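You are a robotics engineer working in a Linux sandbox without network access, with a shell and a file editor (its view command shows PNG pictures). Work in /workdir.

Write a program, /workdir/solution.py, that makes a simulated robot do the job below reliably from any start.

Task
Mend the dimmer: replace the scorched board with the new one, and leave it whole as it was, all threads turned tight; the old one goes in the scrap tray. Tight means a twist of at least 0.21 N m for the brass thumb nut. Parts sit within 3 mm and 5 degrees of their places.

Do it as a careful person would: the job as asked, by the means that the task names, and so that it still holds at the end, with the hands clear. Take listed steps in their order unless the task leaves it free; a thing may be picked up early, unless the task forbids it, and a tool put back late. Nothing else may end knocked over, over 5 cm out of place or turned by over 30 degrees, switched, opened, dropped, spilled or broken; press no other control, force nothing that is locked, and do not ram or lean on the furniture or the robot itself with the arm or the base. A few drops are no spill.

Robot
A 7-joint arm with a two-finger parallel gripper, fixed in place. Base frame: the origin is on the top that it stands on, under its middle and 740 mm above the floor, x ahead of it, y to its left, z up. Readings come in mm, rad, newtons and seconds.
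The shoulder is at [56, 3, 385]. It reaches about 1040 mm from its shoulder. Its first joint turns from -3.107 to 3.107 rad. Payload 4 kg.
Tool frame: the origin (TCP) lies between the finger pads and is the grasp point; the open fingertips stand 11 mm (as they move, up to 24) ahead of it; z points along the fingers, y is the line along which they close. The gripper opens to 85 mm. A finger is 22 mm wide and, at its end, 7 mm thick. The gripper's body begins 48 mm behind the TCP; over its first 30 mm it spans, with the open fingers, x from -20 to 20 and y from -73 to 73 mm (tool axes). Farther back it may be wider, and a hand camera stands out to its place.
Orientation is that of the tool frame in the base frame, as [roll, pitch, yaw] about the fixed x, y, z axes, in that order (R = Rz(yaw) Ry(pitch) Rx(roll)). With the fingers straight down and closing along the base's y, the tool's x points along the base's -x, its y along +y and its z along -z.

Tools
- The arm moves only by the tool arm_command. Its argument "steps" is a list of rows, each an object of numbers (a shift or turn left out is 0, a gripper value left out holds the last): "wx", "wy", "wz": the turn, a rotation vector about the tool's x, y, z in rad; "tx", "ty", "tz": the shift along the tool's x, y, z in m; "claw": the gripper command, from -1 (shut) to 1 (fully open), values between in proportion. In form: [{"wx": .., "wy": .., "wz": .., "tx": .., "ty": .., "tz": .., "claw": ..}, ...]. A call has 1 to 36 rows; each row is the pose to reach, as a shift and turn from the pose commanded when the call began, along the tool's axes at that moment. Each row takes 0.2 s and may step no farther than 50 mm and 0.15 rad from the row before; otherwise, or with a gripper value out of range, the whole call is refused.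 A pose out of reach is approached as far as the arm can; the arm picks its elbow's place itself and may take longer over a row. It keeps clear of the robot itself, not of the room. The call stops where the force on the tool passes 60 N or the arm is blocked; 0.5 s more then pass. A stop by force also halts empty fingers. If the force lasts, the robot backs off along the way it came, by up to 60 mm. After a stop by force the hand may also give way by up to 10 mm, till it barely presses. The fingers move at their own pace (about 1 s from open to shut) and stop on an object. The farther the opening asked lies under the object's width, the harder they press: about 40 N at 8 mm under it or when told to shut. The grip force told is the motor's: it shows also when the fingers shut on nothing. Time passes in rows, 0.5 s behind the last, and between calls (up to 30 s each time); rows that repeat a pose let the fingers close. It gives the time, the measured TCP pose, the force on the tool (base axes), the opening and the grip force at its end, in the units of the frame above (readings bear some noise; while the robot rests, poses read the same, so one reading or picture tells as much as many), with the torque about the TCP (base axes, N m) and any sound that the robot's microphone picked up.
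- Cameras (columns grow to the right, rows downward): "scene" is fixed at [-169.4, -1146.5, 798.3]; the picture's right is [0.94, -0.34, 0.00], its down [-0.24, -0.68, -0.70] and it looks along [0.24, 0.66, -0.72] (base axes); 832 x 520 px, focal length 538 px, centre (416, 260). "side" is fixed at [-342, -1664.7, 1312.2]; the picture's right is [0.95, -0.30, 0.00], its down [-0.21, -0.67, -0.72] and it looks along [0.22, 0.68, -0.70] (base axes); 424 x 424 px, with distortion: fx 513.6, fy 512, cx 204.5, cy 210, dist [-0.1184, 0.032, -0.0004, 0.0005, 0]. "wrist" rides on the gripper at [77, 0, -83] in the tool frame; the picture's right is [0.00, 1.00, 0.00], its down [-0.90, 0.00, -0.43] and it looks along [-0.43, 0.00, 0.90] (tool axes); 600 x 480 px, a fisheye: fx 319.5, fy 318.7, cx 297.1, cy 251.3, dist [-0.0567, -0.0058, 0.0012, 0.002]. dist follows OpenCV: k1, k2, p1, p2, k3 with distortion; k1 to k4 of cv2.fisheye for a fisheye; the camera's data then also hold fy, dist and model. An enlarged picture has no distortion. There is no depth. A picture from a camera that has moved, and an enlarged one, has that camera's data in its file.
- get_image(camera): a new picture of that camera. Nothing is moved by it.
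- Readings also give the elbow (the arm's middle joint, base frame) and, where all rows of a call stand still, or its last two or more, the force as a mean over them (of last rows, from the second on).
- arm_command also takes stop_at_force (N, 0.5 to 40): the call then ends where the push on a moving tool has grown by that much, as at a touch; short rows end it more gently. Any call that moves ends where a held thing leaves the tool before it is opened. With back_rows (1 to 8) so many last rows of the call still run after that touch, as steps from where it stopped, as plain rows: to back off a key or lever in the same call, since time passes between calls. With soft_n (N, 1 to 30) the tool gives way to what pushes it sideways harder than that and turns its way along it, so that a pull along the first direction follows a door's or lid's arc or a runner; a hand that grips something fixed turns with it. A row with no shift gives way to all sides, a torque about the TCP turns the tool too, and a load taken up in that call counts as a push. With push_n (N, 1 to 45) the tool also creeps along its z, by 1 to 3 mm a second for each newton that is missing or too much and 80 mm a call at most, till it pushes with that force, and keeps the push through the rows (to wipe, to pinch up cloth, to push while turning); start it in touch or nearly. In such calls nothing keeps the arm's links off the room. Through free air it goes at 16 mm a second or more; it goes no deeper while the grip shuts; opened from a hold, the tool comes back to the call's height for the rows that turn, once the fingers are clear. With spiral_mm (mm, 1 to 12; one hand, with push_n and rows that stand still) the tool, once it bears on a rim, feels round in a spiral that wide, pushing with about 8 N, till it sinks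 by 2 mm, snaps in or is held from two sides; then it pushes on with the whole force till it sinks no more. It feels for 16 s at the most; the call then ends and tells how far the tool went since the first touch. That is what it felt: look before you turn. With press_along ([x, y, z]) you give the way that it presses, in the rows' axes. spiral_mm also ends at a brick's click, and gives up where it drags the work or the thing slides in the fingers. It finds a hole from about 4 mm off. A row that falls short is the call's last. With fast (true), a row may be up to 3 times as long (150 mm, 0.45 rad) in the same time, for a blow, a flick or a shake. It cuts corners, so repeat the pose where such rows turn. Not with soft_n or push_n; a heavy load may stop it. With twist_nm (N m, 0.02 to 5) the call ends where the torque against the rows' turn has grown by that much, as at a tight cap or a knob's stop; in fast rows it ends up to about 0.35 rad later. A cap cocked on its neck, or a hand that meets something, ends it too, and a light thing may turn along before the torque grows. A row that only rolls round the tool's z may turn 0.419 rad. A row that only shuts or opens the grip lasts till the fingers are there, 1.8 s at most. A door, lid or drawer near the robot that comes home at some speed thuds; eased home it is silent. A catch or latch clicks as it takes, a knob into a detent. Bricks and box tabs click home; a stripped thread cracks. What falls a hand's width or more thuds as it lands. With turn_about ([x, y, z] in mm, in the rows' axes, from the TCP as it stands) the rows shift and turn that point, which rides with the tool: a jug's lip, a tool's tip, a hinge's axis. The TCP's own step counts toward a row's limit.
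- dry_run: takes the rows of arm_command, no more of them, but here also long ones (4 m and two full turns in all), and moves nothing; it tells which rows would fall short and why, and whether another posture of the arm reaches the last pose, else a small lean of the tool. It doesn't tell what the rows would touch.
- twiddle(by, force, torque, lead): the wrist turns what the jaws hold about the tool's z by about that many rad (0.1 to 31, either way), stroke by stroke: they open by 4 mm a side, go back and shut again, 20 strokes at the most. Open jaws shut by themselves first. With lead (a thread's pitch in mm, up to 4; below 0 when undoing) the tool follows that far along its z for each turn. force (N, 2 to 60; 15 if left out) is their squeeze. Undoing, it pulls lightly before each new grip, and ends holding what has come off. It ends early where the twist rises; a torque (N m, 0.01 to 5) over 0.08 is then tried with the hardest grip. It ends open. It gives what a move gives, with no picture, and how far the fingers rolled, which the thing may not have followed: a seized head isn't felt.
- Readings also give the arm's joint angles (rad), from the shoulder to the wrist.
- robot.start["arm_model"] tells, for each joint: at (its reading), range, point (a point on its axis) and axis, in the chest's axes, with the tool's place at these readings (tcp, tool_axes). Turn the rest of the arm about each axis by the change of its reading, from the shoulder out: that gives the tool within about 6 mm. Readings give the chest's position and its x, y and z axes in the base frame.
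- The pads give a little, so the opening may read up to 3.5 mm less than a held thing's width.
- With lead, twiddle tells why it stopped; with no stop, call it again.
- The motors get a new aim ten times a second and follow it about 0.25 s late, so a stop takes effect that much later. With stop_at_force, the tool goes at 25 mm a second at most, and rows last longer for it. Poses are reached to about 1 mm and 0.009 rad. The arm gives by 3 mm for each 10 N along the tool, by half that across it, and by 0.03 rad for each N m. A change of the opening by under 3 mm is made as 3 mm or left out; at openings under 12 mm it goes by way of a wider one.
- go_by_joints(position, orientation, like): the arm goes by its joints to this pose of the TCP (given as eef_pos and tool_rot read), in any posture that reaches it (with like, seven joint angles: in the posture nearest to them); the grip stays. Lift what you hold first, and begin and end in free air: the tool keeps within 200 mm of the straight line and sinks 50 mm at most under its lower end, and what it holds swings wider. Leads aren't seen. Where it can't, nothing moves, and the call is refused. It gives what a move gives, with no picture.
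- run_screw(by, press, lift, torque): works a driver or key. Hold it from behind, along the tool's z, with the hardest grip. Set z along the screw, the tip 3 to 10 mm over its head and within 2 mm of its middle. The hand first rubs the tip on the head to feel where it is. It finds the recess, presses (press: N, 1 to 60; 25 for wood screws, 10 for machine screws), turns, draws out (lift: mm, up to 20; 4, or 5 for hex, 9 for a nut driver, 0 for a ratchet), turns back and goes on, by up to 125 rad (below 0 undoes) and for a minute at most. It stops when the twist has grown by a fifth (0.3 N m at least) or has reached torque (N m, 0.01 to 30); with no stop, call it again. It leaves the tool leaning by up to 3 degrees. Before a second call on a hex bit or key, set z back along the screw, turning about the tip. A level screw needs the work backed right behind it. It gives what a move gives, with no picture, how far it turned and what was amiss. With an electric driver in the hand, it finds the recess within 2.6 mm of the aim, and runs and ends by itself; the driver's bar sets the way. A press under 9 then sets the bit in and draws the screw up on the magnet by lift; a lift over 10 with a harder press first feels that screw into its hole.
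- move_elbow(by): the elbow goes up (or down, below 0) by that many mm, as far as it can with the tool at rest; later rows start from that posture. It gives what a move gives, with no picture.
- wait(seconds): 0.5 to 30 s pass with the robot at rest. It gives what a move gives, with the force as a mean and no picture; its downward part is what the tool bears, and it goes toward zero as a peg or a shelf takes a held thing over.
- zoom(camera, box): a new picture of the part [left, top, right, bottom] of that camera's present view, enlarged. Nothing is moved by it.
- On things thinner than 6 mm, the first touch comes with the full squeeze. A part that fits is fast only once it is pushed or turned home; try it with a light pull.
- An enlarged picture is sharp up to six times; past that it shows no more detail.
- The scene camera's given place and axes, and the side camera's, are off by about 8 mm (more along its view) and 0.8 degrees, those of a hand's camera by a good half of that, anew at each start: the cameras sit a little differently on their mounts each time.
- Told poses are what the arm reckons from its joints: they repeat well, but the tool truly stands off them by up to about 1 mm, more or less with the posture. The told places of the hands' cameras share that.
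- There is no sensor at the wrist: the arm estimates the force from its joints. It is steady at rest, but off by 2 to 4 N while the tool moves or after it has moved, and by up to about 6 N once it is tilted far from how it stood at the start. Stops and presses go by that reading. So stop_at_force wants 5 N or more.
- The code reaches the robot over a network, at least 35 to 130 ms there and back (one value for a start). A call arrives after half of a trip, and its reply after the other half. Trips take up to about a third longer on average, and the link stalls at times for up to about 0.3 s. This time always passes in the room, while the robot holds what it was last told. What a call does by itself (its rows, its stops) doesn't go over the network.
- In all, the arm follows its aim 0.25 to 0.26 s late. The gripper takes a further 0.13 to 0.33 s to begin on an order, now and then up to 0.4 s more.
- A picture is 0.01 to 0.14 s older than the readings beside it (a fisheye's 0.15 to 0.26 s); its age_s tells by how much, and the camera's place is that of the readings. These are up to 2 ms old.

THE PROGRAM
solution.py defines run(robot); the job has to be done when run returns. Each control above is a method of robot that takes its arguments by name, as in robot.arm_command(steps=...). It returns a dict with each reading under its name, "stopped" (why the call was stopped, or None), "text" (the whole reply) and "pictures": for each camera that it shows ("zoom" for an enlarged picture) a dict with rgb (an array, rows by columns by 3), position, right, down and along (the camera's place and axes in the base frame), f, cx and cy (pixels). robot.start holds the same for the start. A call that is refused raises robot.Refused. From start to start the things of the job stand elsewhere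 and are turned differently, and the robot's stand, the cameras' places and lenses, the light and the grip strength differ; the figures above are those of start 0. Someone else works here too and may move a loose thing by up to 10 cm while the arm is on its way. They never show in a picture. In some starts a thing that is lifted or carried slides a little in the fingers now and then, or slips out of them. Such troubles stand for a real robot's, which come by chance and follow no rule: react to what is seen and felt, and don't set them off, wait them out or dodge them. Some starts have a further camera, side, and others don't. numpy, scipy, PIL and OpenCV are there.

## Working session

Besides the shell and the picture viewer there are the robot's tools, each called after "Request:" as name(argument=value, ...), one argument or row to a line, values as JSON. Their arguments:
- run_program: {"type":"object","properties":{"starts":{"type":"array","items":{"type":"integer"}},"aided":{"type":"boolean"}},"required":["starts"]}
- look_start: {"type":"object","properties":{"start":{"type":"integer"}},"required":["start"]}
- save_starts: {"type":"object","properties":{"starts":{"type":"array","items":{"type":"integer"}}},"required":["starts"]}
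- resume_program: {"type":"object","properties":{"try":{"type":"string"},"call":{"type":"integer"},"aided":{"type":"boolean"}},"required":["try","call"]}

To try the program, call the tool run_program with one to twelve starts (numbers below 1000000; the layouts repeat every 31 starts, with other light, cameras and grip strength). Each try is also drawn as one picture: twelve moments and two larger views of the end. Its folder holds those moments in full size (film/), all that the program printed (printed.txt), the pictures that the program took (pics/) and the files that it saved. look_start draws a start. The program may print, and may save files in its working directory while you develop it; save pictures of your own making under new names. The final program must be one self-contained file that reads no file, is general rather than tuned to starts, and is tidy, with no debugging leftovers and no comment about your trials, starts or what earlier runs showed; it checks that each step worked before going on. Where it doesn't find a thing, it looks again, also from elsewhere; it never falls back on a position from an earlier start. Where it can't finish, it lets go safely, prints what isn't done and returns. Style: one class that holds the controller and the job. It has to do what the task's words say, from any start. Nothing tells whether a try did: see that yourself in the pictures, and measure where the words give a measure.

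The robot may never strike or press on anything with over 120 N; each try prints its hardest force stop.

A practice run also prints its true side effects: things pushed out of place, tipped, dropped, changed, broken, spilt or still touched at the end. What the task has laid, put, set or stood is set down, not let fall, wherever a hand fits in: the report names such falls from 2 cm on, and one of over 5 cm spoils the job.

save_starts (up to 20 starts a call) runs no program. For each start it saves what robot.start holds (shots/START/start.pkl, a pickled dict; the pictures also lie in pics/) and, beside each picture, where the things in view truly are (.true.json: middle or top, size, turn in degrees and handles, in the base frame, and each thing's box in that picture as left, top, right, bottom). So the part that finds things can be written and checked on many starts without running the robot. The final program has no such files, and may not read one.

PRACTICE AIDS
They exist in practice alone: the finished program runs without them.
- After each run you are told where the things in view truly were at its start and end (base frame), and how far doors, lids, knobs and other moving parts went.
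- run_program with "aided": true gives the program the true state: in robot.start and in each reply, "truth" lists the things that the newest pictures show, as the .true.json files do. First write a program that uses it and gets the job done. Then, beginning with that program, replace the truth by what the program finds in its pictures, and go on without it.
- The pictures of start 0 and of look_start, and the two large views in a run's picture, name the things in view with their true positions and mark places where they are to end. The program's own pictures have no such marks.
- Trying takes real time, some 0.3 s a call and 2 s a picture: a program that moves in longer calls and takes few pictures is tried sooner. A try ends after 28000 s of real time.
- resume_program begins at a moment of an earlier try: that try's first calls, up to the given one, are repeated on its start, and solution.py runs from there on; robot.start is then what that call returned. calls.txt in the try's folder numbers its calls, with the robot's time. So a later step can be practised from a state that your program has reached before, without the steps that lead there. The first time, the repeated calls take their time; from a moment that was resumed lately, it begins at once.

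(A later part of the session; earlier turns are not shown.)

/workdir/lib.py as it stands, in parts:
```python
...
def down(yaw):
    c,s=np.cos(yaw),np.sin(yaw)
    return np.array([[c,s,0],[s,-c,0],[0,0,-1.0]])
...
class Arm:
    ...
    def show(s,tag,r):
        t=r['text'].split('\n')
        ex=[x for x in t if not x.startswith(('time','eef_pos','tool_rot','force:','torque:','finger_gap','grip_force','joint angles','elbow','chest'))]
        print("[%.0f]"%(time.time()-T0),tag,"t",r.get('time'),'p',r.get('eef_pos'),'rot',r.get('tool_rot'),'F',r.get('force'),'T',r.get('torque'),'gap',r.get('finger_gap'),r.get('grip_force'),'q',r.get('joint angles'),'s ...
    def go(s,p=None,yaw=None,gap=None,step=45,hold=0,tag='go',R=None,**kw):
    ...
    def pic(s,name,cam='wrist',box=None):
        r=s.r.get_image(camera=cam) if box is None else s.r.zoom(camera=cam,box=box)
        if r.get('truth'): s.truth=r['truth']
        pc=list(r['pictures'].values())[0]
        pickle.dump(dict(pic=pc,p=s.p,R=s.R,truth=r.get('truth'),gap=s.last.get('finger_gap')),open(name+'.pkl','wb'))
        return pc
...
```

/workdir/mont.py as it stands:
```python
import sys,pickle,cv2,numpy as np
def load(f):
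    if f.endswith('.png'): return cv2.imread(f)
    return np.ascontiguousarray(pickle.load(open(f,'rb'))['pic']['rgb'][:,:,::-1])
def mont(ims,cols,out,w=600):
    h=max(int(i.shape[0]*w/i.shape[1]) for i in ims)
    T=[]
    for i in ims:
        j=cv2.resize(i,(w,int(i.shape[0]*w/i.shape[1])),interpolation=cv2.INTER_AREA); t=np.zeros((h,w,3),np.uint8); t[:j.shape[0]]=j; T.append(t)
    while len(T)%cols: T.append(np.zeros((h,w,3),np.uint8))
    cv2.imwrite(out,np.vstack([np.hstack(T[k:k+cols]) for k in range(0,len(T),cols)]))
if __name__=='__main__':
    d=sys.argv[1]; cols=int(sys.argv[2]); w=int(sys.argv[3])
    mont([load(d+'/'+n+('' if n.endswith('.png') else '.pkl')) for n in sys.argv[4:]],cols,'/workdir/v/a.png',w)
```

```bash
cd /workdir; sed -i 's/ex=\[x for x in t if not x.startswith((/ex=[x for x in t if not x.startswith(("joints allow",/' lib.py; cut -c1-330 runs/006_start4/printed.txt | sed 's/"joints allow.*//' | head -24; tail -3 runs/006_start4/calls.txt; python3 mont.py runs/006_start4 4 450 z0 z1 z2 z3 z4 w5 z5 w6
```

```text
[188] go want [315.7 106.  174.4] t 273.1 p [315.0, 105.7, 174.6] rot [-3.138, 0.005, -1.753] F [-1.5, 1.7, -0.7] T [-0.38, -0.24, 0.14] gap 29.6 32.5 q [-0.435, 0.754, -1.206, 2.351, 1.079, 0.81, 2.972] stop None [
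[194] go want [ 400. -100.  170.] t 280.7 p [399.6, -99.5, 169.2] rot [-3.14, 0.003, -0.504] F [0.3, 1.6, 1.0] T [-0.41, 0.11, -0.15] gap 29.6 32.7 q [-0.255, 0.501, 0.049, 2.133, -0.052, 0.511, -0.161] stop None [
[195] go want [ 400. -100.   40.] t 281.9 p [400.2, -99.9, 39.5] rot [3.142, 0.0, -0.503] F [-1.2, -0.8, 0.6] T [0.01, -0.17, -0.12] gap 29.6 32.4 q [-0.279, 0.853, 0.012, 2.168, -0.079, 0.12, -0.136] stop None [
[197] go want [ 400. -100.   15.] t 283.4 p [400.5, -100.0, 26.1] rot [3.142, 0.0, -0.503] F [-1.6, 0.5, 1.8] T [-0.12, -0.25, 0.0] gap 29.6 32.9 q [-0.283, 0.892, 0.009, 2.162, -0.08, 0.087, -0.134] stop stopped in row 5: the force on the tool changed by as much as was asked; the commanded pose now lies on the row's line, as fa
[198] go want [ 400.5 -100.    26.1] t 285.2 p [400.5, -100.0, 26.1] rot [3.142, 0.0, -0.503] F [-1.8, 0.5, 1.5] T [-0.1, -0.25, 0.0] gap 45.2 0.0 q [-0.283, 0.892, 0.009, 2.162, -0.08, 0.087, -0.134] stop None ['mean force: [-1.79, 0.47, 1.64]', 
[199] go want [ 400. -100.  180.] t 286.5 p [399.6, -100.1, 180.9] rot [-3.14, -0.004, -0.503] F [-0.3, -0.6, 0.6] T [-0.04, 0.04, -0.27] gap 45.2 0.1 q [-0.243, 0.469, 0.063, 2.131, -0.056, 0.539, -0.154] stop None [
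[201] go want [480.  14. 180.] t 288.1 p [480.2, 14.2, 180.1] rot [3.14, 0.0, -0.503] F [-1.2, -0.8, 0.1] T [0.03, -0.24, -0.01] gap 45.2 0.1 q [0.091, 0.572, 0.084, 1.911, -0.072, 0.661, -0.466] stop None [
[201] go want [480.   14.  121.5] t 289.2 p [479.8, 13.9, 121.2] rot [-3.142, 0.002, -0.503] F [-0.1, 0.9, 1.4] T [-0.34, 0.03, 0.01] gap 45.2 0.3 q [0.077, 0.698, 0.068, 1.948, -0.091, 0.501, -0.449] stop None [
[264] twiddle{'by': -31, 'force': 15, 'lead': -1.25, 'torque': 0.6} t 366.7 p [479.9, 14.6, 125.8] rot [-3.142, 0.002, -2.433] F [-2.0, 0.0, 1.6] T [0.07, -0.36, -0.06] gap 44.9 0.2 q [-0.565, 0.953, -0.956, 1.923, 1.052, 0.873, 2.887] stop None ['mean force: [-1.99, 0.13, 1.61]', 'fingers rolled: -16.93', 'strokes: 6'] []
[304] twiddle{'by': -31, 'force': 15, 'lead': -1.25, 'torque': 0.6} t 437.9 p [479.4, 14.0, 129.0] rot [-3.135, -0.004, -2.435] F [-1.0, 0.6, 1.4] T [-0.28, -0.18, -0.17] gap 44.9 0.1 q [-0.557, 0.939, -0.948, 1.925, 1.042, 0.873, 2.885] stop None ['mean force: [-0.93, 0.48, 1.48]', 'fingers rolled: -12.566', 'strokes: 5'] []
[345] twiddle{'by': -31, 'force': 15, 'lead': -1.25, 'torque': 0.6} t 508.0 p [479.7, 13.7, 136.2] rot [-3.136, -0.003, -2.431] F [-0.9, -0.3, 2.2] T [-0.02, -0.07, -0.12] gap 30.0 32.6 q [-0.564, 0.927, -0.958, 1.918, 1.019, 0.885, 2.908] stop it has come off its thread and is still held ['fingers rolled: -12.566', 'strokes: 5'
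[346] go want [479.7  13.7 176.2] t 509.1 p [479.5, 13.8, 176.8] rot [-3.137, -0.004, -2.433] F [-2.0, 1.3, -0.2] T [-0.19, -0.29, -0.1] gap 30.0 32.7 q [-0.604, 0.862, -1.033, 1.892, 0.929, 0.963, 2.974] stop None [
[349] go want [ 470. -110.  170.] t 515.9 p [469.6, -109.8, 170.2] rot [3.14, 0.0, -0.504] F [-1.8, -0.2, 1.7] T [0.2, -0.15, -0.18] gap 30.0 32.6 q [-0.195, 0.599, 0.099, 1.908, -0.091, 0.642, -0.154] stop None [
[350] go want [ 470. -110.   40.] t 517.0 p [470.6, -109.7, 40.2] rot [3.14, 0.0, -0.503] F [-0.7, 0.2, 1.3] T [-0.24, -0.09, 0.07] gap 30.0 33.0 q [-0.225, 0.892, 0.054, 1.936, -0.127, 0.318, -0.122] stop None [
[351] go want [ 470. -110.   15.] t 518.5 p [469.6, -109.6, 28.7] rot [3.14, 0.0, -0.503] F [-0.2, 0.8, 0.6] T [-0.07, 0.07, 0.05] gap 30.0 32.9 q [-0.229, 0.92, 0.049, 1.934, -0.127, 0.293, -0.12] stop stopped in row 5: the force on the tool changed by as much as was asked; the commanded pose now lies on the row's line, as far 
[352] go want [ 469.6 -109.6   28.7] t 520.2 p [469.6, -109.7, 28.7] rot [3.14, 0.0, -0.503] F [0.1, 0.9, 0.2] T [-0.06, 0.08, 0.05] gap 44.9 0.1 q [-0.229, 0.92, 0.049, 1.934, -0.127, 0.293, -0.12] stop None ['mean force: [0.11, 0.87, 0.27]', 
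[353] go want [ 470. -110.  200.] t 521.6 p [470.7, -110.0, 200.6] rot [3.14, -0.002, -0.501] F [-0.6, 1.9, 2.2] T [-0.18, -0.19, -0.13] gap 44.9 0.1 q [-0.183, 0.539, 0.113, 1.881, -0.084, 0.724, -0.157] stop None [
[354] go want [398.  60. 220.] t 524.3 p [398.6, 60.1, 220.5] rot [3.14, 0.003, 1.068] F [-1.8, 0.6, 1.2] T [-0.08, -0.26, -0.1] gap 44.9 0.0 q [-0.087, 0.393, -0.34, 2.103, 0.211, 0.677, 0.675] stop None [
[356] go want [398.  60. 220.] t 527.2 p [398.5, 60.2, 220.2] rot [3.141, 0.005, -0.51] F [-2.0, 0.4, 1.0] T [-0.05, -0.3, -0.16] gap 44.9 0.1 q [0.229, 0.367, 0.077, 2.114, -0.049, 0.667, -0.628] stop None [
[357] go want [398.  60. 124.] t 528.6 p [398.5, 59.7, 123.4] rot [-3.142, 0.005, -0.506] F [-1.0, 0.7, 2.1] T [-0.21, -0.17, 0.09] gap 44.9 0.1 q [0.201, 0.609, 0.045, 2.196, -0.086, 0.344, -0.59] stop None [
[358] go want [398.  60. 124.] t 530.7 p [398.3, 59.6, 123.7] rot [-3.142, 0.003, -0.506] F [-1.6, 0.4, 2.0] T [-0.14, 0.15, 0.01] gap 17.9 33.1 q [0.201, 0.607, 0.045, 2.197, -0.086, 0.342, -0.59] stop None ['mean force: [-1.34, 0.92, 2.02]', 
[361] go want [398.  60. 160.] t 532.2 p [398.5, 59.7, 160.1] rot [-3.142, 0.003, -0.506] F [-0.7, -0.8, -2.7] T [-0.03, -0.1, -0.04] gap 17.9 32.6 q [0.215, 0.51, 0.063, 2.175, -0.075, 0.461, -0.6] stop None [
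[362] go want [398.  60. 250.] t 533.5 p [398.7, 59.2, 250.7] rot [-3.142, 0.005, -0.506] F [-1.8, 0.0, -2.3] T [-0.2, -0.19, -0.05] gap 17.9 32.6 q [0.239, 0.304, 0.089, 2.07, -0.042, 0.773, -0.63] stop None [
[{'name': 'dimmer chassis', 'centre': [398.0, 60.0, 57.0], 'size': [250.0, 116.0, 113.0], 'yaw': -29.0, 'tilt': 0, 'foot_top_z': [0.0, 113.0]}, {'name': 'new board', 'centre': [182.0, 117.0, 24.0], 'size': [150.0, 50.0, 49.0], 'yaw': -93.0, 'tilt': 0, 'foot_top_z': [0.0, 49.0]}, {'name': 'orange retaining bar', 'centre': [398.0,
51 533.5 s arm_command
52 533.6 s get_image
53 533.6 s get_image
```

View /workdir/v/a.png

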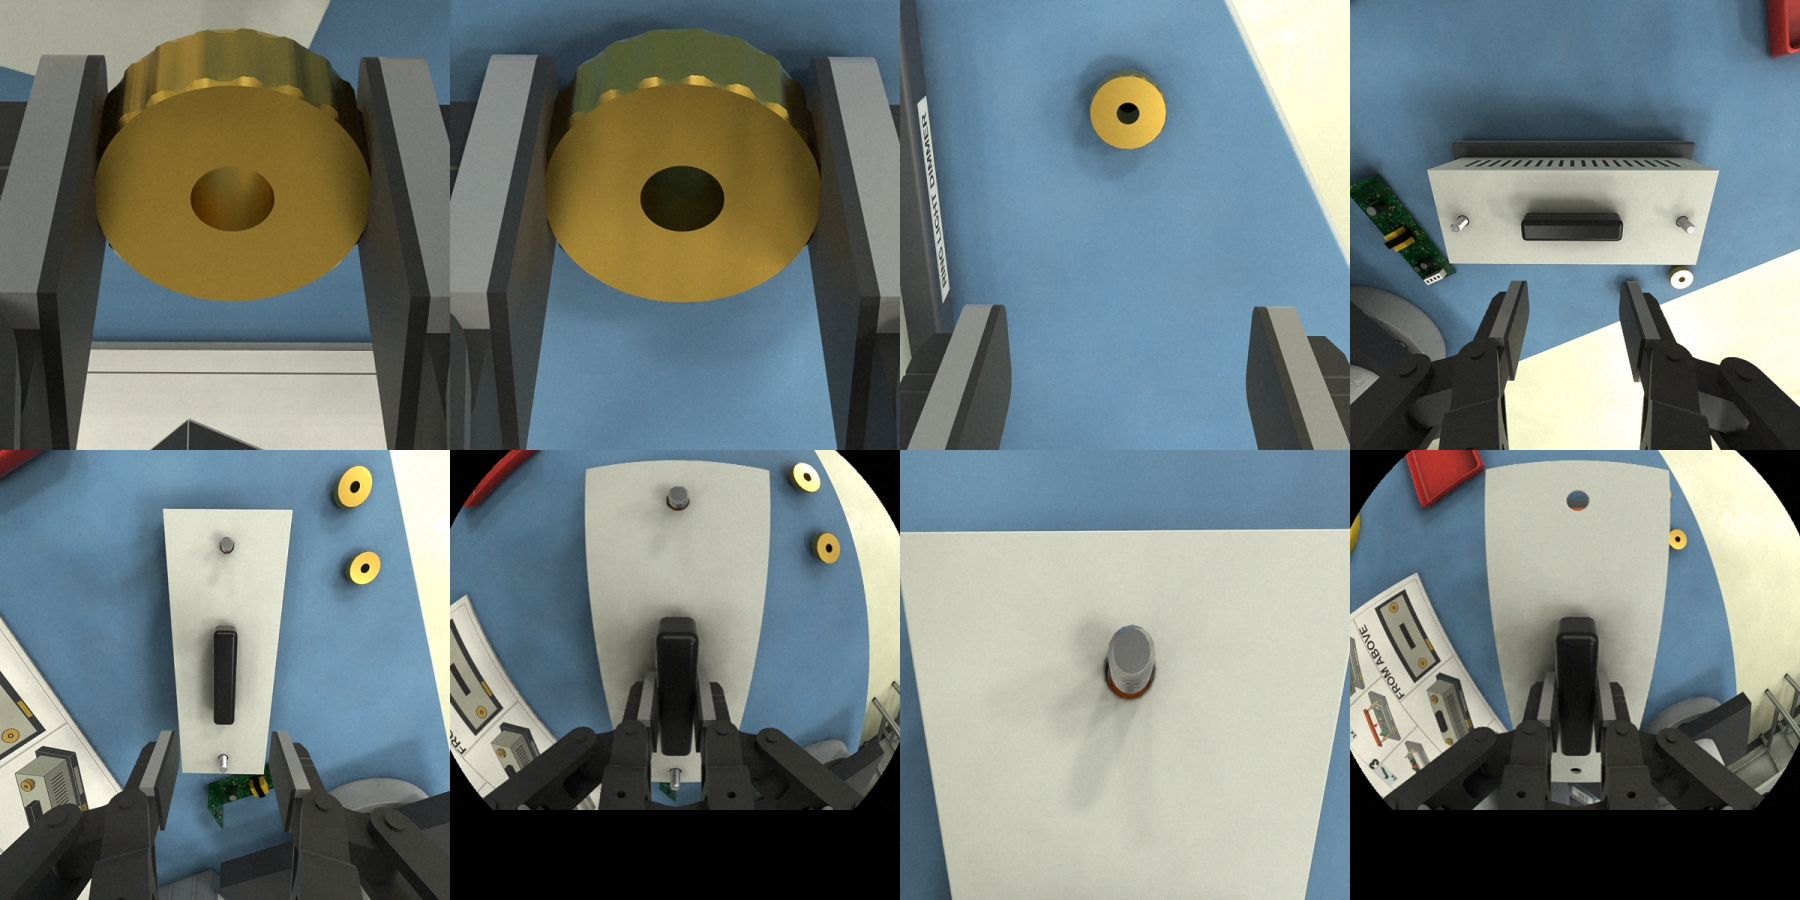

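```bash
cd /workdir; cat > solution.py <<'EOF'
import sys,os; sys.path.insert(0,'/workdir')
from lib import *
def run(robot):
    a=Arm(robot)
    yaw=np.radians(-29); y2=np.radians(-6)
    a.go([690,-30,250],y2)
    a.go([690,-30,110],y2)
    r=a.go([690,-30,90],step=5,stop_at_force=6); print(r['text'])
    a.go(gap=45,hold=3)
    a.go([690,-30,220])
    a.pic('z0',box=[100,60,500,400])
    a.go([398,60,200],yaw+np.pi/2)
    a.pic('z1',box=[100,60,500,400])
    a.go([398,60,200],yaw)
    a.pic('z2',box=[100,60,500,400])
    a.go([398,60,100],yaw,step=25)
    a.go(gap=0,hold=3)
    a.pic('w3')
    a.go([398,60,130],step=8)
    a.pic('w4')
    a.go([398,60,200],step=25)
    a.go([560,230,200],np.radians(-9))
    a.go([560,230,35])
    r=a.go([560,230,10],step=5,stop_at_force=6)
    a.go(gap=45,hold=3)
    a.go([560,230,200])
    a.pic('z5',box=[100,60,500,400])
    a.go([398,60,170],yaw+np.pi/2)
    a.pic('z6',box=[130,100,470,340]);a.pic('z6b',box=[230,170,370,280])
    a.go([398,60,170],yaw)
    a.pic('z7',box=[130,60,470,400])
    a.pic('s8','scene',box=[350,170,490,320])
    a.pic('d8','side')
    print(a.truth)
EOF
```

```text
(no output)
```

Request:
resume_program(
  try="006_start4",
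  call=51,
  aided=true,
)

```text
start 4: the program ran to its end; ended at 568 s after 29 calls; force stops 0; side effects: none; picture: runs/007_start4/film.png
truly, at the start (base frame, mm): dimmer chassis middle [398.0, 60.0, 57.0], turned -29.0 degrees; new board middle [182.0, 117.0, 24.0], turned -93.0 degrees; vented cover middle [398.0, 60.0, 72.0], turned -29.0 degrees; brass thumb nut middle [316.0, 106.0, 103.0], turned -29.0 degrees; brass thumb nut middle [480.0, 14.0, 103.0], turned -29.0 degrees; scrap top [735.0, 123.0, 4.0], turned -6.0 degrees
truly, at the end (base frame, mm): dimmer chassis middle [398.0, 60.0, 57.0], turned -29.0 degrees; new board middle [182.0, 117.0, 24.0], turned -93.0 degrees; orange retaining bar middle [559.0, 230.0, 6.0], turned -9.0 degrees; vented cover middle [690.0, -30.0, 48.0], turned -6.0 degrees; brass thumb nut middle [401.0, -100.0, 8.0], turned -50.0 degrees; brass thumb nut middle [470.0, -110.0, 8.0], turned -30.0 degrees; scorched board middle [398.0, 60.0, 54.0], turned -29.0 degrees; scrap top [735.0, 123.0, 4.0], turned -6.0 degrees; leaflet middle [371.0, 397.0, 133.0], turned -9.0 degrees; scrap tray middle [735.0, 123.0, 13.0], turned -6.0 degrees
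anged by as much as was asked; the commanded pose now lies on the row's line, as far along as the tool got ["stopped in row 4: the force on the tool changed by as much as was asked; the commanded pose now lies on the row's line, as far along as the tool got"] []
[210] go want [558.6 229.2  24. ] t 559.3 p [558.8, 229.4, 24.0] rot [-3.138, -0.007, -0.157] F [-2.1, 0.4, 0.0] T [-0.19, -0.33, -0.02] gap 44.9 0.0 q [0.454, 1.058, 0.044, 1.473, -0.065, 0.606, -0.538] stop None ['mean force: [-2.35, 0.16, 0.14]'] []
[210] go want [560. 230. 200.] t 561.4 p [560.8, 230.7, 199.7] rot [-3.138, -0.007, -0.157] F [-1.6, 0.6, -0.3] T [-0.11, -0.26, 0.0] gap 44.9 0.0 q [0.464, 0.763, 0.059, 1.415, -0.049, 0.958, -0.55] stop None [] []
[213] go want [398.  60. 170.] t 564.6 p [399.2, 60.0, 170.3] rot [3.14, -0.002, 1.066] F [-2.4, 1.7, 1.0] T [-0.19, -0.22, -0.15] gap 44.9 0.0 q [-0.04, 0.506, -0.283, 2.161, 0.284, 0.506, 0.609] stop None [] []
[216] go want [398.  60. 170.] t 567.4 p [399.9, 60.0, 170.2] rot [3.136, 0.0, -0.506] F [-1.7, 0.9, 2.7] T [-0.23, -0.17, 0.01] gap 44.9 0.0 q [0.297, 0.487, 0.164, 2.164, -0.15, 0.503, -0.525] stop None [] []
[{'name': 'dimmer chassis', 'centre': [398.0, 60.0, 57.0], 'size': [250.0, 116.0, 113.0], 'yaw': -29.0, 'tilt': 0, 'foot_top_z': [0.0, 113.0]}, {'name': 'new board', 'centre': [182.0, 117.0, 24.0], 'size': [150.0, 50.0, 49.0], 'yaw': -93.0, 'tilt': 0, 'foot_top_z': [0.0, 49.0]}, {'name': 'orange retaining bar', 'centre': [559.0, 230.0, 6.0], 'size': [210.0, 24.0, 12.0], 'yaw': -9.0, 'tilt': 0, 'foot_top_z': [0.0, 12.0]}, {'name': 'vented cover', 'centre': [690.0, -30.0, 48.0], 'size': [230.0, 86.0, 95.0], 'yaw': -6.0, 'tilt': 0, 'foot_top_z': [0.0, 95.0]}, {'name': 'brass thumb nut', 'centre': [401.0, -100.0, 8.0], 'size': [30.0, 30.0, 16.0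], 'yaw': -50.0, 'tilt': 0, 'foot_top_z': [0.0, 16.0]}, {'name': 'brass thumb nut', 'centre': [470.0, -110.0, 8.0], 'size': [30.0, 30.0, 16.0], 'yaw': -30.0, 'tilt': 0, 'foot_top_z': [0.0, 16.0]}, {'name': 'scorched board', 'centre': [398.0, 60.0, 54.0], 'size': [150.0, 50.0, 49.0], 'yaw': -29.0, 'tilt': 0, 'foot_top_z': [30.0, 79.0]}, {'name': 'scrap', 'top': [735.0, 123.0, 4.0], 'size': [204.0, 104.0], 'yaw': -6.0}, {'name': 'leaflet', 'centre': [371.0, 397.0, 133.0], 'size': [420.0, 193.0, 265.0], 'yaw': -9.0, 'tilt': 0, 'foot_top_z': [0.0, 265.0]}, {'name': 'scrap tray', 'centre': [735.0, 123.0, 13.0], 'size': [210.0, 110.0, 25.0], 'yaw': -6.0, 'tilt': 0, 'foot_top_z': [0.0, 25.0]}]
```

```bash
cd /workdir; cut -c1-200 runs/007_start4/printed.txt | sed -n '3,28p' | grep want; tail -3 runs/007_start4/calls.txt; python3 mont.py runs/007_start4 3 600 z1 w3 w4 z6 z6b z7
```

```text
[194] go want [690. -30.  90.] t 538.3 p [690.7, -30.5, 100.0] rot [3.14, 0.004, -0.111] F [-2.0, 0.3, -2.0] T [0.0, -0.17, -0.03] gap 17.9 32.6 q [-0.04, 1.077, 0.023, 1.08, -0.023, 0.986, -0.049] st
[195] go want [690.7 -30.5 100. ] t 540.2 p [690.7, -30.5, 100.0] rot [3.138, -0.005, -0.112] F [-1.4, 0.0, 1.8] T [-0.12, -0.21, -0.08] gap 45.6 0.0 q [-0.037, 1.072, 0.024, 1.096, -0.021, 0.969, -0.
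[196] go want [690. -30. 220.] t 541.4 p [687.9, -29.9, 220.4] rot [-3.141, -0.005, -0.103] F [0.0, 1.0, 1.0] T [-0.22, 0.03, -0.17] gap 45.6 0.0 q [-0.04, 0.913, 0.021, 1.021, -0.017, 1.203, -0.044] 
[198] go want [398.  60. 200.] t 543.8 p [396.5, 59.2, 198.5] rot [3.131, -0.003, 1.073] F [-0.5, 1.0, 1.0] T [-0.28, 0.09, -0.14] gap 45.6 0.0 q [-0.063, 0.431, -0.305, 2.149, 0.237, 0.583, 0.658] st
[200] go want [398.  60. 200.] t 546.7 p [396.0, 59.1, 197.5] rot [-3.136, -0.005, -0.506] F [-2.5, 0.8, 0.5] T [-0.14, -0.32, -0.02] gap 45.6 0.0 q [0.272, 0.408, 0.133, 2.159, -0.098, 0.571, -0.572]
[201] go want [398.  60. 100.] t 548.3 p [397.3, 58.7, 97.5] rot [-3.138, -0.005, -0.503] F [-0.1, 1.5, 2.1] T [-0.31, -0.03, -0.1] gap 45.6 0.0 q [0.213, 0.679, 0.059, 2.22, -0.157, 0.239, -0.515] st
[203] go want [398.  60. 100.] t 550.4 p [397.6, 58.7, 97.7] rot [-3.136, -0.005, -0.503] F [-0.4, 1.7, 1.2] T [-0.27, -0.07, -0.11] gap 24.1 32.7 q [0.213, 0.679, 0.059, 2.22, -0.159, 0.239, -0.515] 
[205] go want [398.  60. 130.] t 551.8 p [397.4, 58.8, 127.3] rot [-3.136, -0.005, -0.503] F [-2.5, 0.7, 0.5] T [-0.22, -0.39, -0.19] gap 24.1 32.9 q [0.234, 0.593, 0.087, 2.211, -0.147, 0.335, -0.525
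[207] go want [398.  60. 200.] t 553.0 p [395.9, 58.6, 197.9] rot [-3.136, -0.005, -0.503] F [-1.2, -0.1, 0.6] T [-0.29, -0.07, -0.28] gap 24.1 32.9 q [0.278, 0.408, 0.141, 2.161, -0.103, 0.572, -0.56
[208] go want [560. 230. 200.] t 554.8 p [558.4, 229.5, 198.8] rot [-3.142, -0.007, -0.155] F [-2.2, 1.0, 0.5] T [-0.31, -0.45, -0.03] gap 24.1 33.4 q [0.463, 0.759, 0.056, 1.428, -0.044, 0.949, -0.55
[208] go want [560. 230.  35.] t 556.1 p [559.7, 229.9, 34.1] rot [-3.136, -0.009, -0.157] F [-1.2, 1.0, 0.1] T [-0.22, -0.19, -0.21] gap 24.1 33.0 q [0.454, 1.037, 0.044, 1.478, -0.063, 0.616, -0.538
[209] go want [560. 230.  10.] t 557.5 p [558.6, 229.2, 24.0] rot [-3.138, -0.007, -0.157] F [-3.5, -0.7, 1.0] T [-0.19, -0.27, 0.09] gap 24.1 33.3 q [0.454, 1.058, 0.044, 1.475, -0.065, 0.604, -0.538
[210] go want [558.6 229.2  24. ] t 559.3 p [558.8, 229.4, 24.0] rot [-3.138, -0.007, -0.157] F [-2.1, 0.4, 0.0] T [-0.19, -0.33, -0.02] gap 44.9 0.0 q [0.454, 1.058, 0.044, 1.473, -0.065, 0.606, -0.5
78 567.5 s zoom
79 567.5 s zoom
80 567.6 s get_image
```

View /workdir/v/a.png

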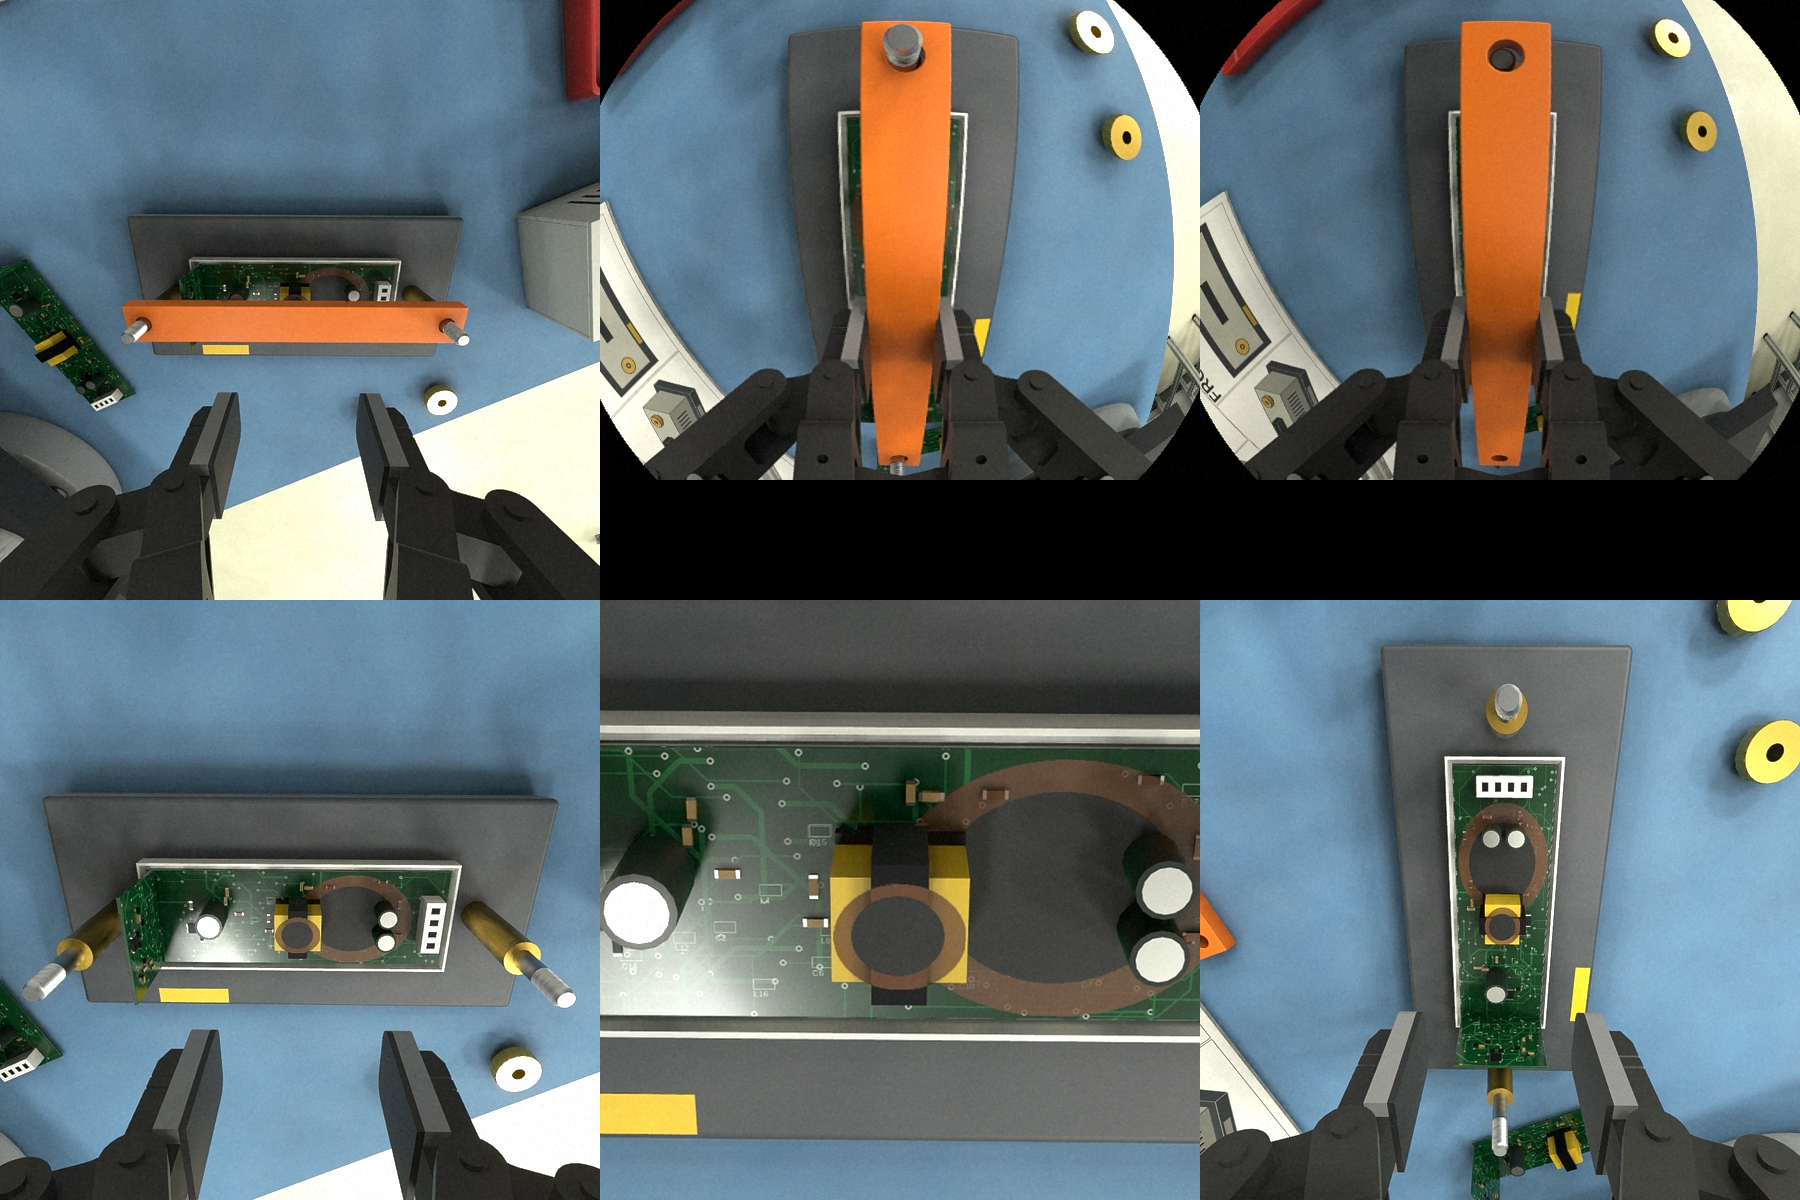

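```bash
cd /workdir; cat > kin.py <<'EOF'
import numpy as np,pickle,json
from scipy.spatial.transform import Rotation as Rot
def fk(m,q,chest):
    P=np.array(m['point']);A=np.array(m['axis']);A=A/np.linalg.norm(A,axis=1)[:,None];R=np.eye(3);t=np.zeros(3);pts=[]
    for i in range(7):
        pts.append(R@P[i]+t+chest)
        Ri=Rot.from_rotvec(A[i]*(q[i]-m['at'][i])).as_matrix()
        t=t+R@(P[i]-Ri@P[i]);R=R@Ri
    return R@np.array(m['tcp'])+t+chest,R@np.array(m['tool_axes']).T,pts
if __name__=='__main__':
  for s in range(31):
    d=pickle.load(open(f'shots/{s}/start.pkl','rb'));m=d['arm_model'];ch=np.array(d['chest position'])
    t=json.load(open(f'shots/{s}/pics/000_scene.true.json'))['things']
    b=np.array(m['point'][0][:2])
    rad=lambda n:[int(np.linalg.norm(np.array(x.get('centre',x.get('top')))[:2]-b)) for x in t if x['name']==n]
    rel=lambda n:[int((x['yaw']-np.degrees(np.arctan2(*(np.array(x.get('centre',x.get('top')))[:2]-b)[::-1]))+180)%360-180) for x in t if x['name']==n]
    print(s,b,'nuts',rad('brass thumb nut'),rel('dimmer chassis'),'board',rad('new board'),rel('new board'),'tray',rad('scrap'),rel('scrap'))
  for q4 in (0.035,0.2,0.4,0.6,2.3,2.4,2.53):
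    p,R,pts=fk(m,[0,0.5,0,q4,0,0.5,0],ch); print(q4,np.linalg.norm(pts[5]-pts[1]),np.round(pts[5]),np.round(pts[1]))
EOF
python3 kin.py
```

```text
0 [60.  0.] nuts [252, 409] [31] board [317] [-32] tray [781] [-18]
1 [60.  0.] nuts [681, 505] [-159] board [479] [62] tray [282] [-107]
2 [60.  0.] nuts [699, 520] [162] board [591] [-161] tray [301] [-4]
3 [60.  0.] nuts [230, 417] [-5] board [215] [-34] tray [607] [7]
4 [60.  0.] nuts [277, 420] [-39] board [169] [-136] tray [686] [-16]
5 [60.  0.] nuts [367, 444] [-65] board [215] [-97] tray [657] [-2]
6 [60.  0.] nuts [364, 471] [-55] board [164] [63] tray [715] [-33]
7 [60.  0.] nuts [747, 572] [158] board [683] [-136] tray [251] [-2]
8 [60.  0.] nuts [658, 507] [144] board [499] [151] tray [307] [45]
9 [60.  0.] nuts [386, 519] [-44] board [312] [-27] tray [759] [-37]
10 [60.  0.] nuts [376, 563] [5] board [273] [11] tray [770] [-11]
11 [60.  0.] nuts [691, 503] [177] board [716] [166] tray [326] [88]
12 [60.  0.] nuts [331, 444] [-51] board [171] [61] tray [673] [0]
13 [60.  0.] nuts [381, 547] [-28] board [277] [-71] tray [730] [-40]
14 [60.  0.] nuts [432, 501] [67] board [187] [-21] tray [715] [-41]
15 [60.  0.] nuts [435, 594] [-32] board [456] [-25] tray [796] [-34]
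16 [60.  0.] nuts [394, 549] [-33] board [263] [62] tray [756] [-30]
17 [60.  0.] nuts [276, 464] [0] board [315] [137] tray [764] [-41]
18 [60.  0.] nuts [293, 475] [-14] board [221] [82] tray [666] [-29]
19 [60.  0.] nuts [381, 544] [-28] board [241] [-100] tray [764] [-13]
20 [60.  0.] nuts [317, 457] [-40] board [172] [-95] tray [723] [6]
21 [60.  0.] nuts [373, 532] [-31] board [240] [54] tray [719] [0]
22 [60.  0.] nuts [281, 451] [-25] board [152] [-147] tray [659] [-41]
23 [60.  0.] nuts [261, 445] [11] board [132] [-43] tray [694] [11]
24 [60.  0.] nuts [388, 536] [-36] board [196] [-30] tray [734] [-35]
25 [60.  0.] nuts [675, 496] [162] board [670] [-160] tray [300] [-7]
26 [60.  0.] nuts [335, 487] [35] board [234] [80] tray [697] [-6]
27 [60.  0.] nuts [493, 673] [16] board [301] [16] tray [727] [-16]
28 [60.  0.] nuts [708, 521] [-174] board [559] [-156] tray [320] [47]
29 [60.  0.] nuts [670, 486] [-167] board [662] [-122] tray [282] [-39]
30 [60.  0.] nuts [300, 484] [9] board [184] [59] tray [661] [-23]
0.035 735.1129452167642 [4.220e+02 1.000e+00 1.025e+03] [ 60.  -5. 385.]
0.2 731.624666936858 [464.   1. 995.] [ 60.  -5. 385.]
0.4 720.8724155744416 [508.   1. 950.] [ 60.  -5. 385.]
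0.6 703.0816050263516 [542.   1. 897.] [ 60.  -5. 385.]
2.3 315.65560095535784 [367.   1. 458.] [ 60.  -5. 385.]
2.4 284.2928735550534 [337.   1. 449.] [ 60.  -5. 385.]
2.53 243.52028182605451 [297.   1. 442.] [ 60.  -5. 385.]
```

```bash
cd /workdir; cat >> lib.py <<'EOF'
def leaned(yaw,lean,side=0.0):
    return down(yaw)@Rot.from_rotvec([side,lean,0]).as_matrix()
def dry(a,p,R,tag=''):
    d=a.cR.T@(np.array(p,float)-a.cp)/1000; rv=Rot.from_matrix(a.cR.T@R).as_rotvec()
    r=a.r.dry_run(steps=[dict(zip(('tx','ty','tz','wx','wy','wz'),[float(x) for x in np.r_[d,rv]]))])
    print('dry',tag,np.round(p),{k:v for k,v in r.items() if k not in('pictures','truth','text')}); return r
EOF
cat > solution.py <<'EOF'
import sys,os; sys.path.insert(0,'/workdir')
from lib import *
def run(robot):
    a=Arm(robot)
    a.go([420,0,250],0.0)
    for x in (300,290,280): dry(a,[x,0,121],down(0))
    for x in (780,790,800,810): dry(a,[x,0,121],down(0))
    for l in (0,10,20,25,30,35): dry(a,[171,-72,35],leaned(-0.57,-np.radians(l)),l)
    for l in (20,30,35,45): dry(a,[171,-72,35],leaned(np.radians(-76),-np.radians(l)),l)
    for l in (20,30,35,45): dry(a,[139,131,35],leaned(np.radians(91),-np.radians(l)),l)
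    a.go([330,0,330],0.0)
    a.pic('w0'); a.pic('z0',box=[100,150,500,440])
    a.go([300,0,200],0.0)
    a.go([280,0,200],0.0)
    a.go([260,0,200],0.0)
    a.go([420,0,250],0.0)
    a.go([740,0,160],0.0)
    a.go([780,0,160],0.0)
    a.go([800,0,160],0.0)
    a.go([740,0,160],0.0)
    a.pic('s','scene',box=[200,0,520,200])
    a.pic('d','side')
EOF
```

```text
(no output)
```

Request:
run_program(
  starts=[23],
  aided=true,
)

```text
start 23: the program ran to its end; ended at 22 s after 35 calls; force stops 0; side effects: none; picture: runs/008_start23/film.png
truly, at the start (base frame, mm): dimmer chassis middle [411.0, 43.0, 57.0], turned 18.0 degrees; new board middle [171.0, -72.0, 24.0], turned -76.0 degrees; vented cover middle [411.0, 43.0, 72.0], turned 18.0 degrees; brass thumb nut middle [321.0, 14.0, 103.0], turned 18.0 degrees; brass thumb nut middle [500.0, 72.0, 103.0], turned 18.0 degrees; scrap top [754.0, -32.0, 4.0], turned 9.0 degrees; leaflet middle [469.0, 321.0, 133.0], turned 5.0 degrees
truly, at the end (base frame, mm): dimmer chassis middle [411.0, 43.0, 57.0], turned 18.0 degrees; new board middle [171.0, -72.0, 24.0], turned -76.0 degrees; vented cover middle [411.0, 43.0, 72.0], turned 18.0 degrees; brass thumb nut middle [321.0, 14.0, 103.0], turned 18.0 degrees; brass thumb nut middle [500.0, 72.0, 103.0], turned 18.0 degrees; scrap top [754.0, -32.0, 4.0], turned 9.0 degrees; scrap tray middle [754.0, -32.0, 13.0], turned 9.0 degrees; masking tape middle [845.0, 356.0, 13.0], turned 0.0 degrees; leaflet middle [469.0, 321.0, 133.0], turned 5.0 degrees
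; short by 68.0 mm and 0.297 rad; no clear posture reaches the last pose from here)"}
dry 35 [139 131  35] {'stopped': None, 'would fall short': "row 1 (row 1: the arm would meet the robot's body; short by 69.0 mm and 0.314 rad; no clear posture reaches the last pose from here)"}
dry 45 [139 131  35] {'stopped': None, 'would fall short': "row 1 (row 1: the arm would meet the robot's body; short by 71.0 mm and 0.332 rad; no clear posture reaches the last pose from here)"}
[7] go want [330.   0. 330.] t 8.1 p [329.9, 0.1, 330.3] rot [-3.138, -0.007, 0.003] F [1.1, -0.3, 0.0] T [-0.1, 0.04, 0.29] gap 85.2 0.0 q [0.684, -0.021, 0.691, 2.143, 0.012, 1.009, 0.003] stop None [] []
[10] go want [300.   0. 200.] t 9.7 p [299.9, -0.2, 200.2] rot [-3.14, 0.002, 0.002] F [1.5, -0.3, 1.8] T [0.14, 0.01, 0.14] gap 85.2 0.0 q [0.494, 0.271, 0.607, 2.459, -0.337, 0.483, 0.4] stop None [] []
[11] go want [280.   0. 200.] t 10.4 p [279.6, 0.0, 200.0] rot [-3.138, -0.004, 0.002] F [0.1, -1.3, -0.8] T [0.19, -0.06, -0.06] gap 85.2 0.1 q [0.506, 0.232, 0.616, 2.52, -0.318, 0.45, 0.386] stop None [] []
[12] go want [260.   0. 200.] t 14.4 p [260.6, -0.5, 200.3] rot [-3.14, -0.002, 0.002] F [0.8, -1.4, -0.1] T [0.27, -0.06, 0.23] gap 85.2 0.0 q [-0.799, 0.325, -0.956, 2.531, 0.581, 0.489, -0.654] stop None [] []
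[13] go want [420.   0. 250.] t 15.8 p [420.0, 0.2, 250.2] rot [-3.136, 0.002, 0.002] F [1.3, -0.8, -0.3] T [0.03, 0.15, 0.24] gap 85.2 0.0 q [-0.693, 0.52, -0.955, 1.998, 0.538, 0.901, -0.548] stop None [] []
[14] go want [740.   0. 160.] t 18.0 p [739.4, -0.2, 159.4] rot [-3.138, 0.005, 0.002] F [0.5, -0.7, -0.7] T [-0.06, 0.02, -0.02] gap 85.2 0.0 q [-0.204, 1.225, -0.728, 0.724, 0.689, 1.361, -0.26] stop None [] []
[14] go want [780.   0. 160.] t 19.1 p [779.3, 0.0, 159.9] rot [-3.138, 0.0, 0.003] F [0.8, 0.7, 1.5] T [-0.2, 0.13, 0.08] gap 85.2 0.1 q [-0.089, 1.36, -0.705, 0.325, 0.682, 1.532, -0.115] stop None [] []
[14] go want [800.   0. 160.] t 20.2 p [791.3, 0.2, 160.0] rot [-3.138, -0.003, 0.004] F [0.5, -0.3, 0.8] T [-0.04, -0.04, 0.15] gap 85.2 0.1 q [-0.005, 1.459, -0.689, 0.021, 0.686, 1.663, -0.005] stop None ['out of reach, approached as far as the arm can: row 1 (row 1: joint 4 at its end (1 is at the shoulder); short by 9.0 mm and 0.0 rad)'] []
[15] go want [740.   0. 160.] t 21.8 p [731.0, -0.0, 159.6] rot [3.142, -0.006, 0.002] F [0.5, -1.6, 1.1] T [0.27, -0.09, 0.18] gap 85.2 0.2 q [-0.213, 1.183, -0.679, 0.808, 0.649, 1.302, -0.276] stop None [] []
```

```bash
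cd /workdir; grep dry runs/008_start23/printed.txt | cut -c1-260; python3 mont.py runs/008_start23 3 600 w0 z0 s
```

```text
dry  [300   0 121] {'stopped': None, 'every row is in reach': ''}
dry  [290   0 121] {'stopped': None, 'every row is in reach': ''}
dry  [280   0 121] {'stopped': None, 'would fall short': 'row 1 (row 1: joint 4 at its end (1 is at the shoulder); short by 23.0 mm and 0.0 rad; no clear posture reaches the last pose from here; it does with the tool turned by [0.262, 0.0, 0.0] rad about the b
dry  [780   0 121] {'stopped': None, 'every row is in reach': ''}
dry  [790   0 121] {'stopped': None, 'every row is in reach': ''}
dry  [800   0 121] {'stopped': None, 'would fall short': 'row 1 (row 1: joint 4 at its end (1 is at the shoulder); short by 5.0 mm and 0.0 rad; no clear posture reaches the last pose from here; it does with the tool turned by [0.0, -0.262, 0.0] rad about the b
dry  [810   0 121] {'stopped': None, 'would fall short': 'row 1 (row 1: joint 4 at its end (1 is at the shoulder); short by 16.0 mm and 0.0 rad; no clear posture reaches the last pose from here; it does with the tool turned by [0.0, -0.262, 0.0] rad about the 
dry 0 [171 -72  35] {'stopped': None, 'would fall short': 'row 1 (row 1: joint 4 at its end (1 is at the shoulder); short by 166.0 mm and 0.279 rad; no clear posture reaches the last pose from here; it does with the tool turned by [-0.105, 0.506, 0.0] rad abou
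dry 10 [171 -72  35] {'stopped': None, 'would fall short': 'row 1 (row 1: joint 4 at its end (1 is at the shoulder); short by 109.0 mm and 0.192 rad; no clear posture reaches the last pose from here; it does with the tool turned by [-0.052, 0.262, 0.035] rad a
dry 20 [171 -72  35] {'stopped': None, 'every row is in reach': ''}
dry 25 [171 -72  35] {'stopped': None, 'every row is in reach': ''}
dry 30 [171 -72  35] {'stopped': None, 'every row is in reach': ''}
dry 35 [171 -72  35] {'stopped': None, 'every row is in reach': ''}
dry 20 [171 -72  35] {'stopped': None, 'would fall short': 'row 1 (row 1: joint 4 at its end (1 is at the shoulder); short by 53.0 mm and 0.227 rad; no clear posture reaches the last pose from here; it does with the tool turned by [-0.122, 0.471, 0.175] rad ab
dry 30 [171 -72  35] {'stopped': None, 'would fall short': "row 1 (row 1: the arm would meet the robot's body; short by 27.0 mm and 0.105 rad; no clear posture reaches the last pose from here; it does with the tool turned by [-0.105, 0.436, 0.262] rad about th
dry 35 [171 -72  35] {'stopped': None, 'would fall short': "row 1 (row 1: the arm would meet the robot's body; short by 25.0 mm and 0.105 rad; no clear posture reaches the last pose from here; it does with the tool turned by [-0.105, 0.419, 0.297] rad about th
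dry 45 [171 -72  35] {'stopped': None, 'would fall short': "row 1 (row 1: the arm would meet the robot's body; short by 23.0 mm and 0.105 rad; no clear posture reaches the last pose from here; it does with the tool turned by [-0.087, 0.367, 0.367] rad about th
dry 20 [139 131  35] {'stopped': None, 'would fall short': "row 1 (row 1: the arm would meet the robot's body; short by 67.0 mm and 0.279 rad; no clear posture reaches the last pose from here)"}
dry 30 [139 131  35] {'stopped': None, 'would fall short': "row 1 (row 1: the arm would meet the robot's body; short by 68.0 mm and 0.297 rad; no clear posture reaches the last pose from here)"}
dry 35 [139 131  35] {'stopped': None, 'would fall short': "row 1 (row 1: the arm would meet the robot's body; short by 69.0 mm and 0.314 rad; no clear posture reaches the last pose from here)"}
dry 45 [139 131  35] {'stopped': None, 'would fall short': "row 1 (row 1: the arm would meet the robot's body; short by 71.0 mm and 0.332 rad; no clear posture reaches the last pose from here)"}
```

View /workdir/v/a.png

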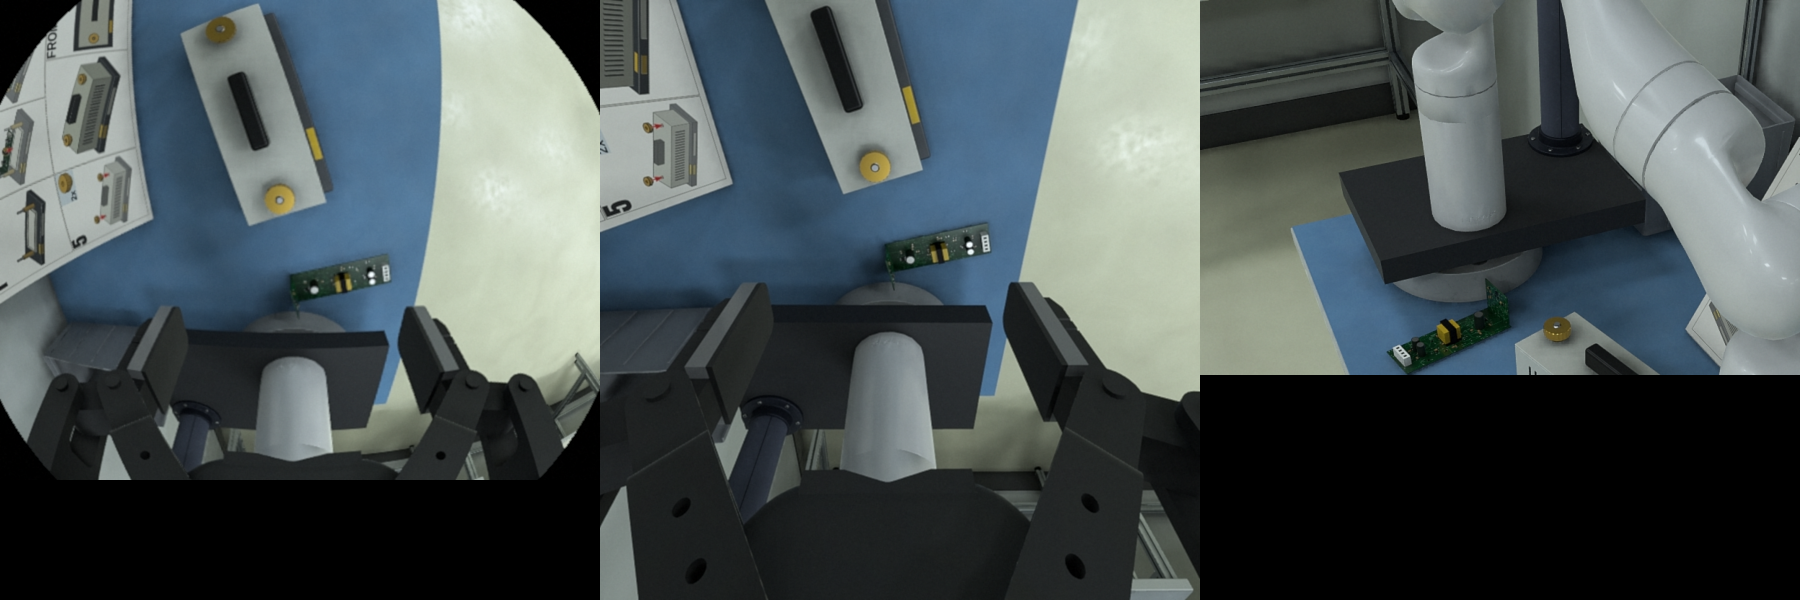

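```bash
cd /workdir; cat > solution.py <<'EOF'
import sys,os; sys.path.insert(0,'/workdir')
from lib import *
def run(robot):
    a=Arm(robot)
    c=robot.start['pictures']['scene']
    a.go([420,0,350],0.0)
    z=np.array(c['down']); x=np.array(c['right']); al=np.array(c['along'])
    p=np.array(c['position'])+al*620+z*130
    print(p)
    a.go([550,-50,300],np.arctan2(x[1],x[0]))
    R=np.c_[x,np.cross(z,x),z]
    a.go(p,R=R,gap=45,hold=4)
    a.pic('h0','scene',box=[216,60,616,460])
    R2=R@Rot.from_rotvec([0,0,np.pi/2]).as_matrix()
    a.go(p,R=R2,hold=1)
    a.pic('h1','scene',box=[216,60,616,460])
    a.go(gap=85,hold=4)
    a.pic('h2','scene',box=[216,60,616,460])
    a.go(gap=20,hold=4)
    a.pic('h3','scene',box=[216,60,616,460])
EOF
```

```text
(no output)
```

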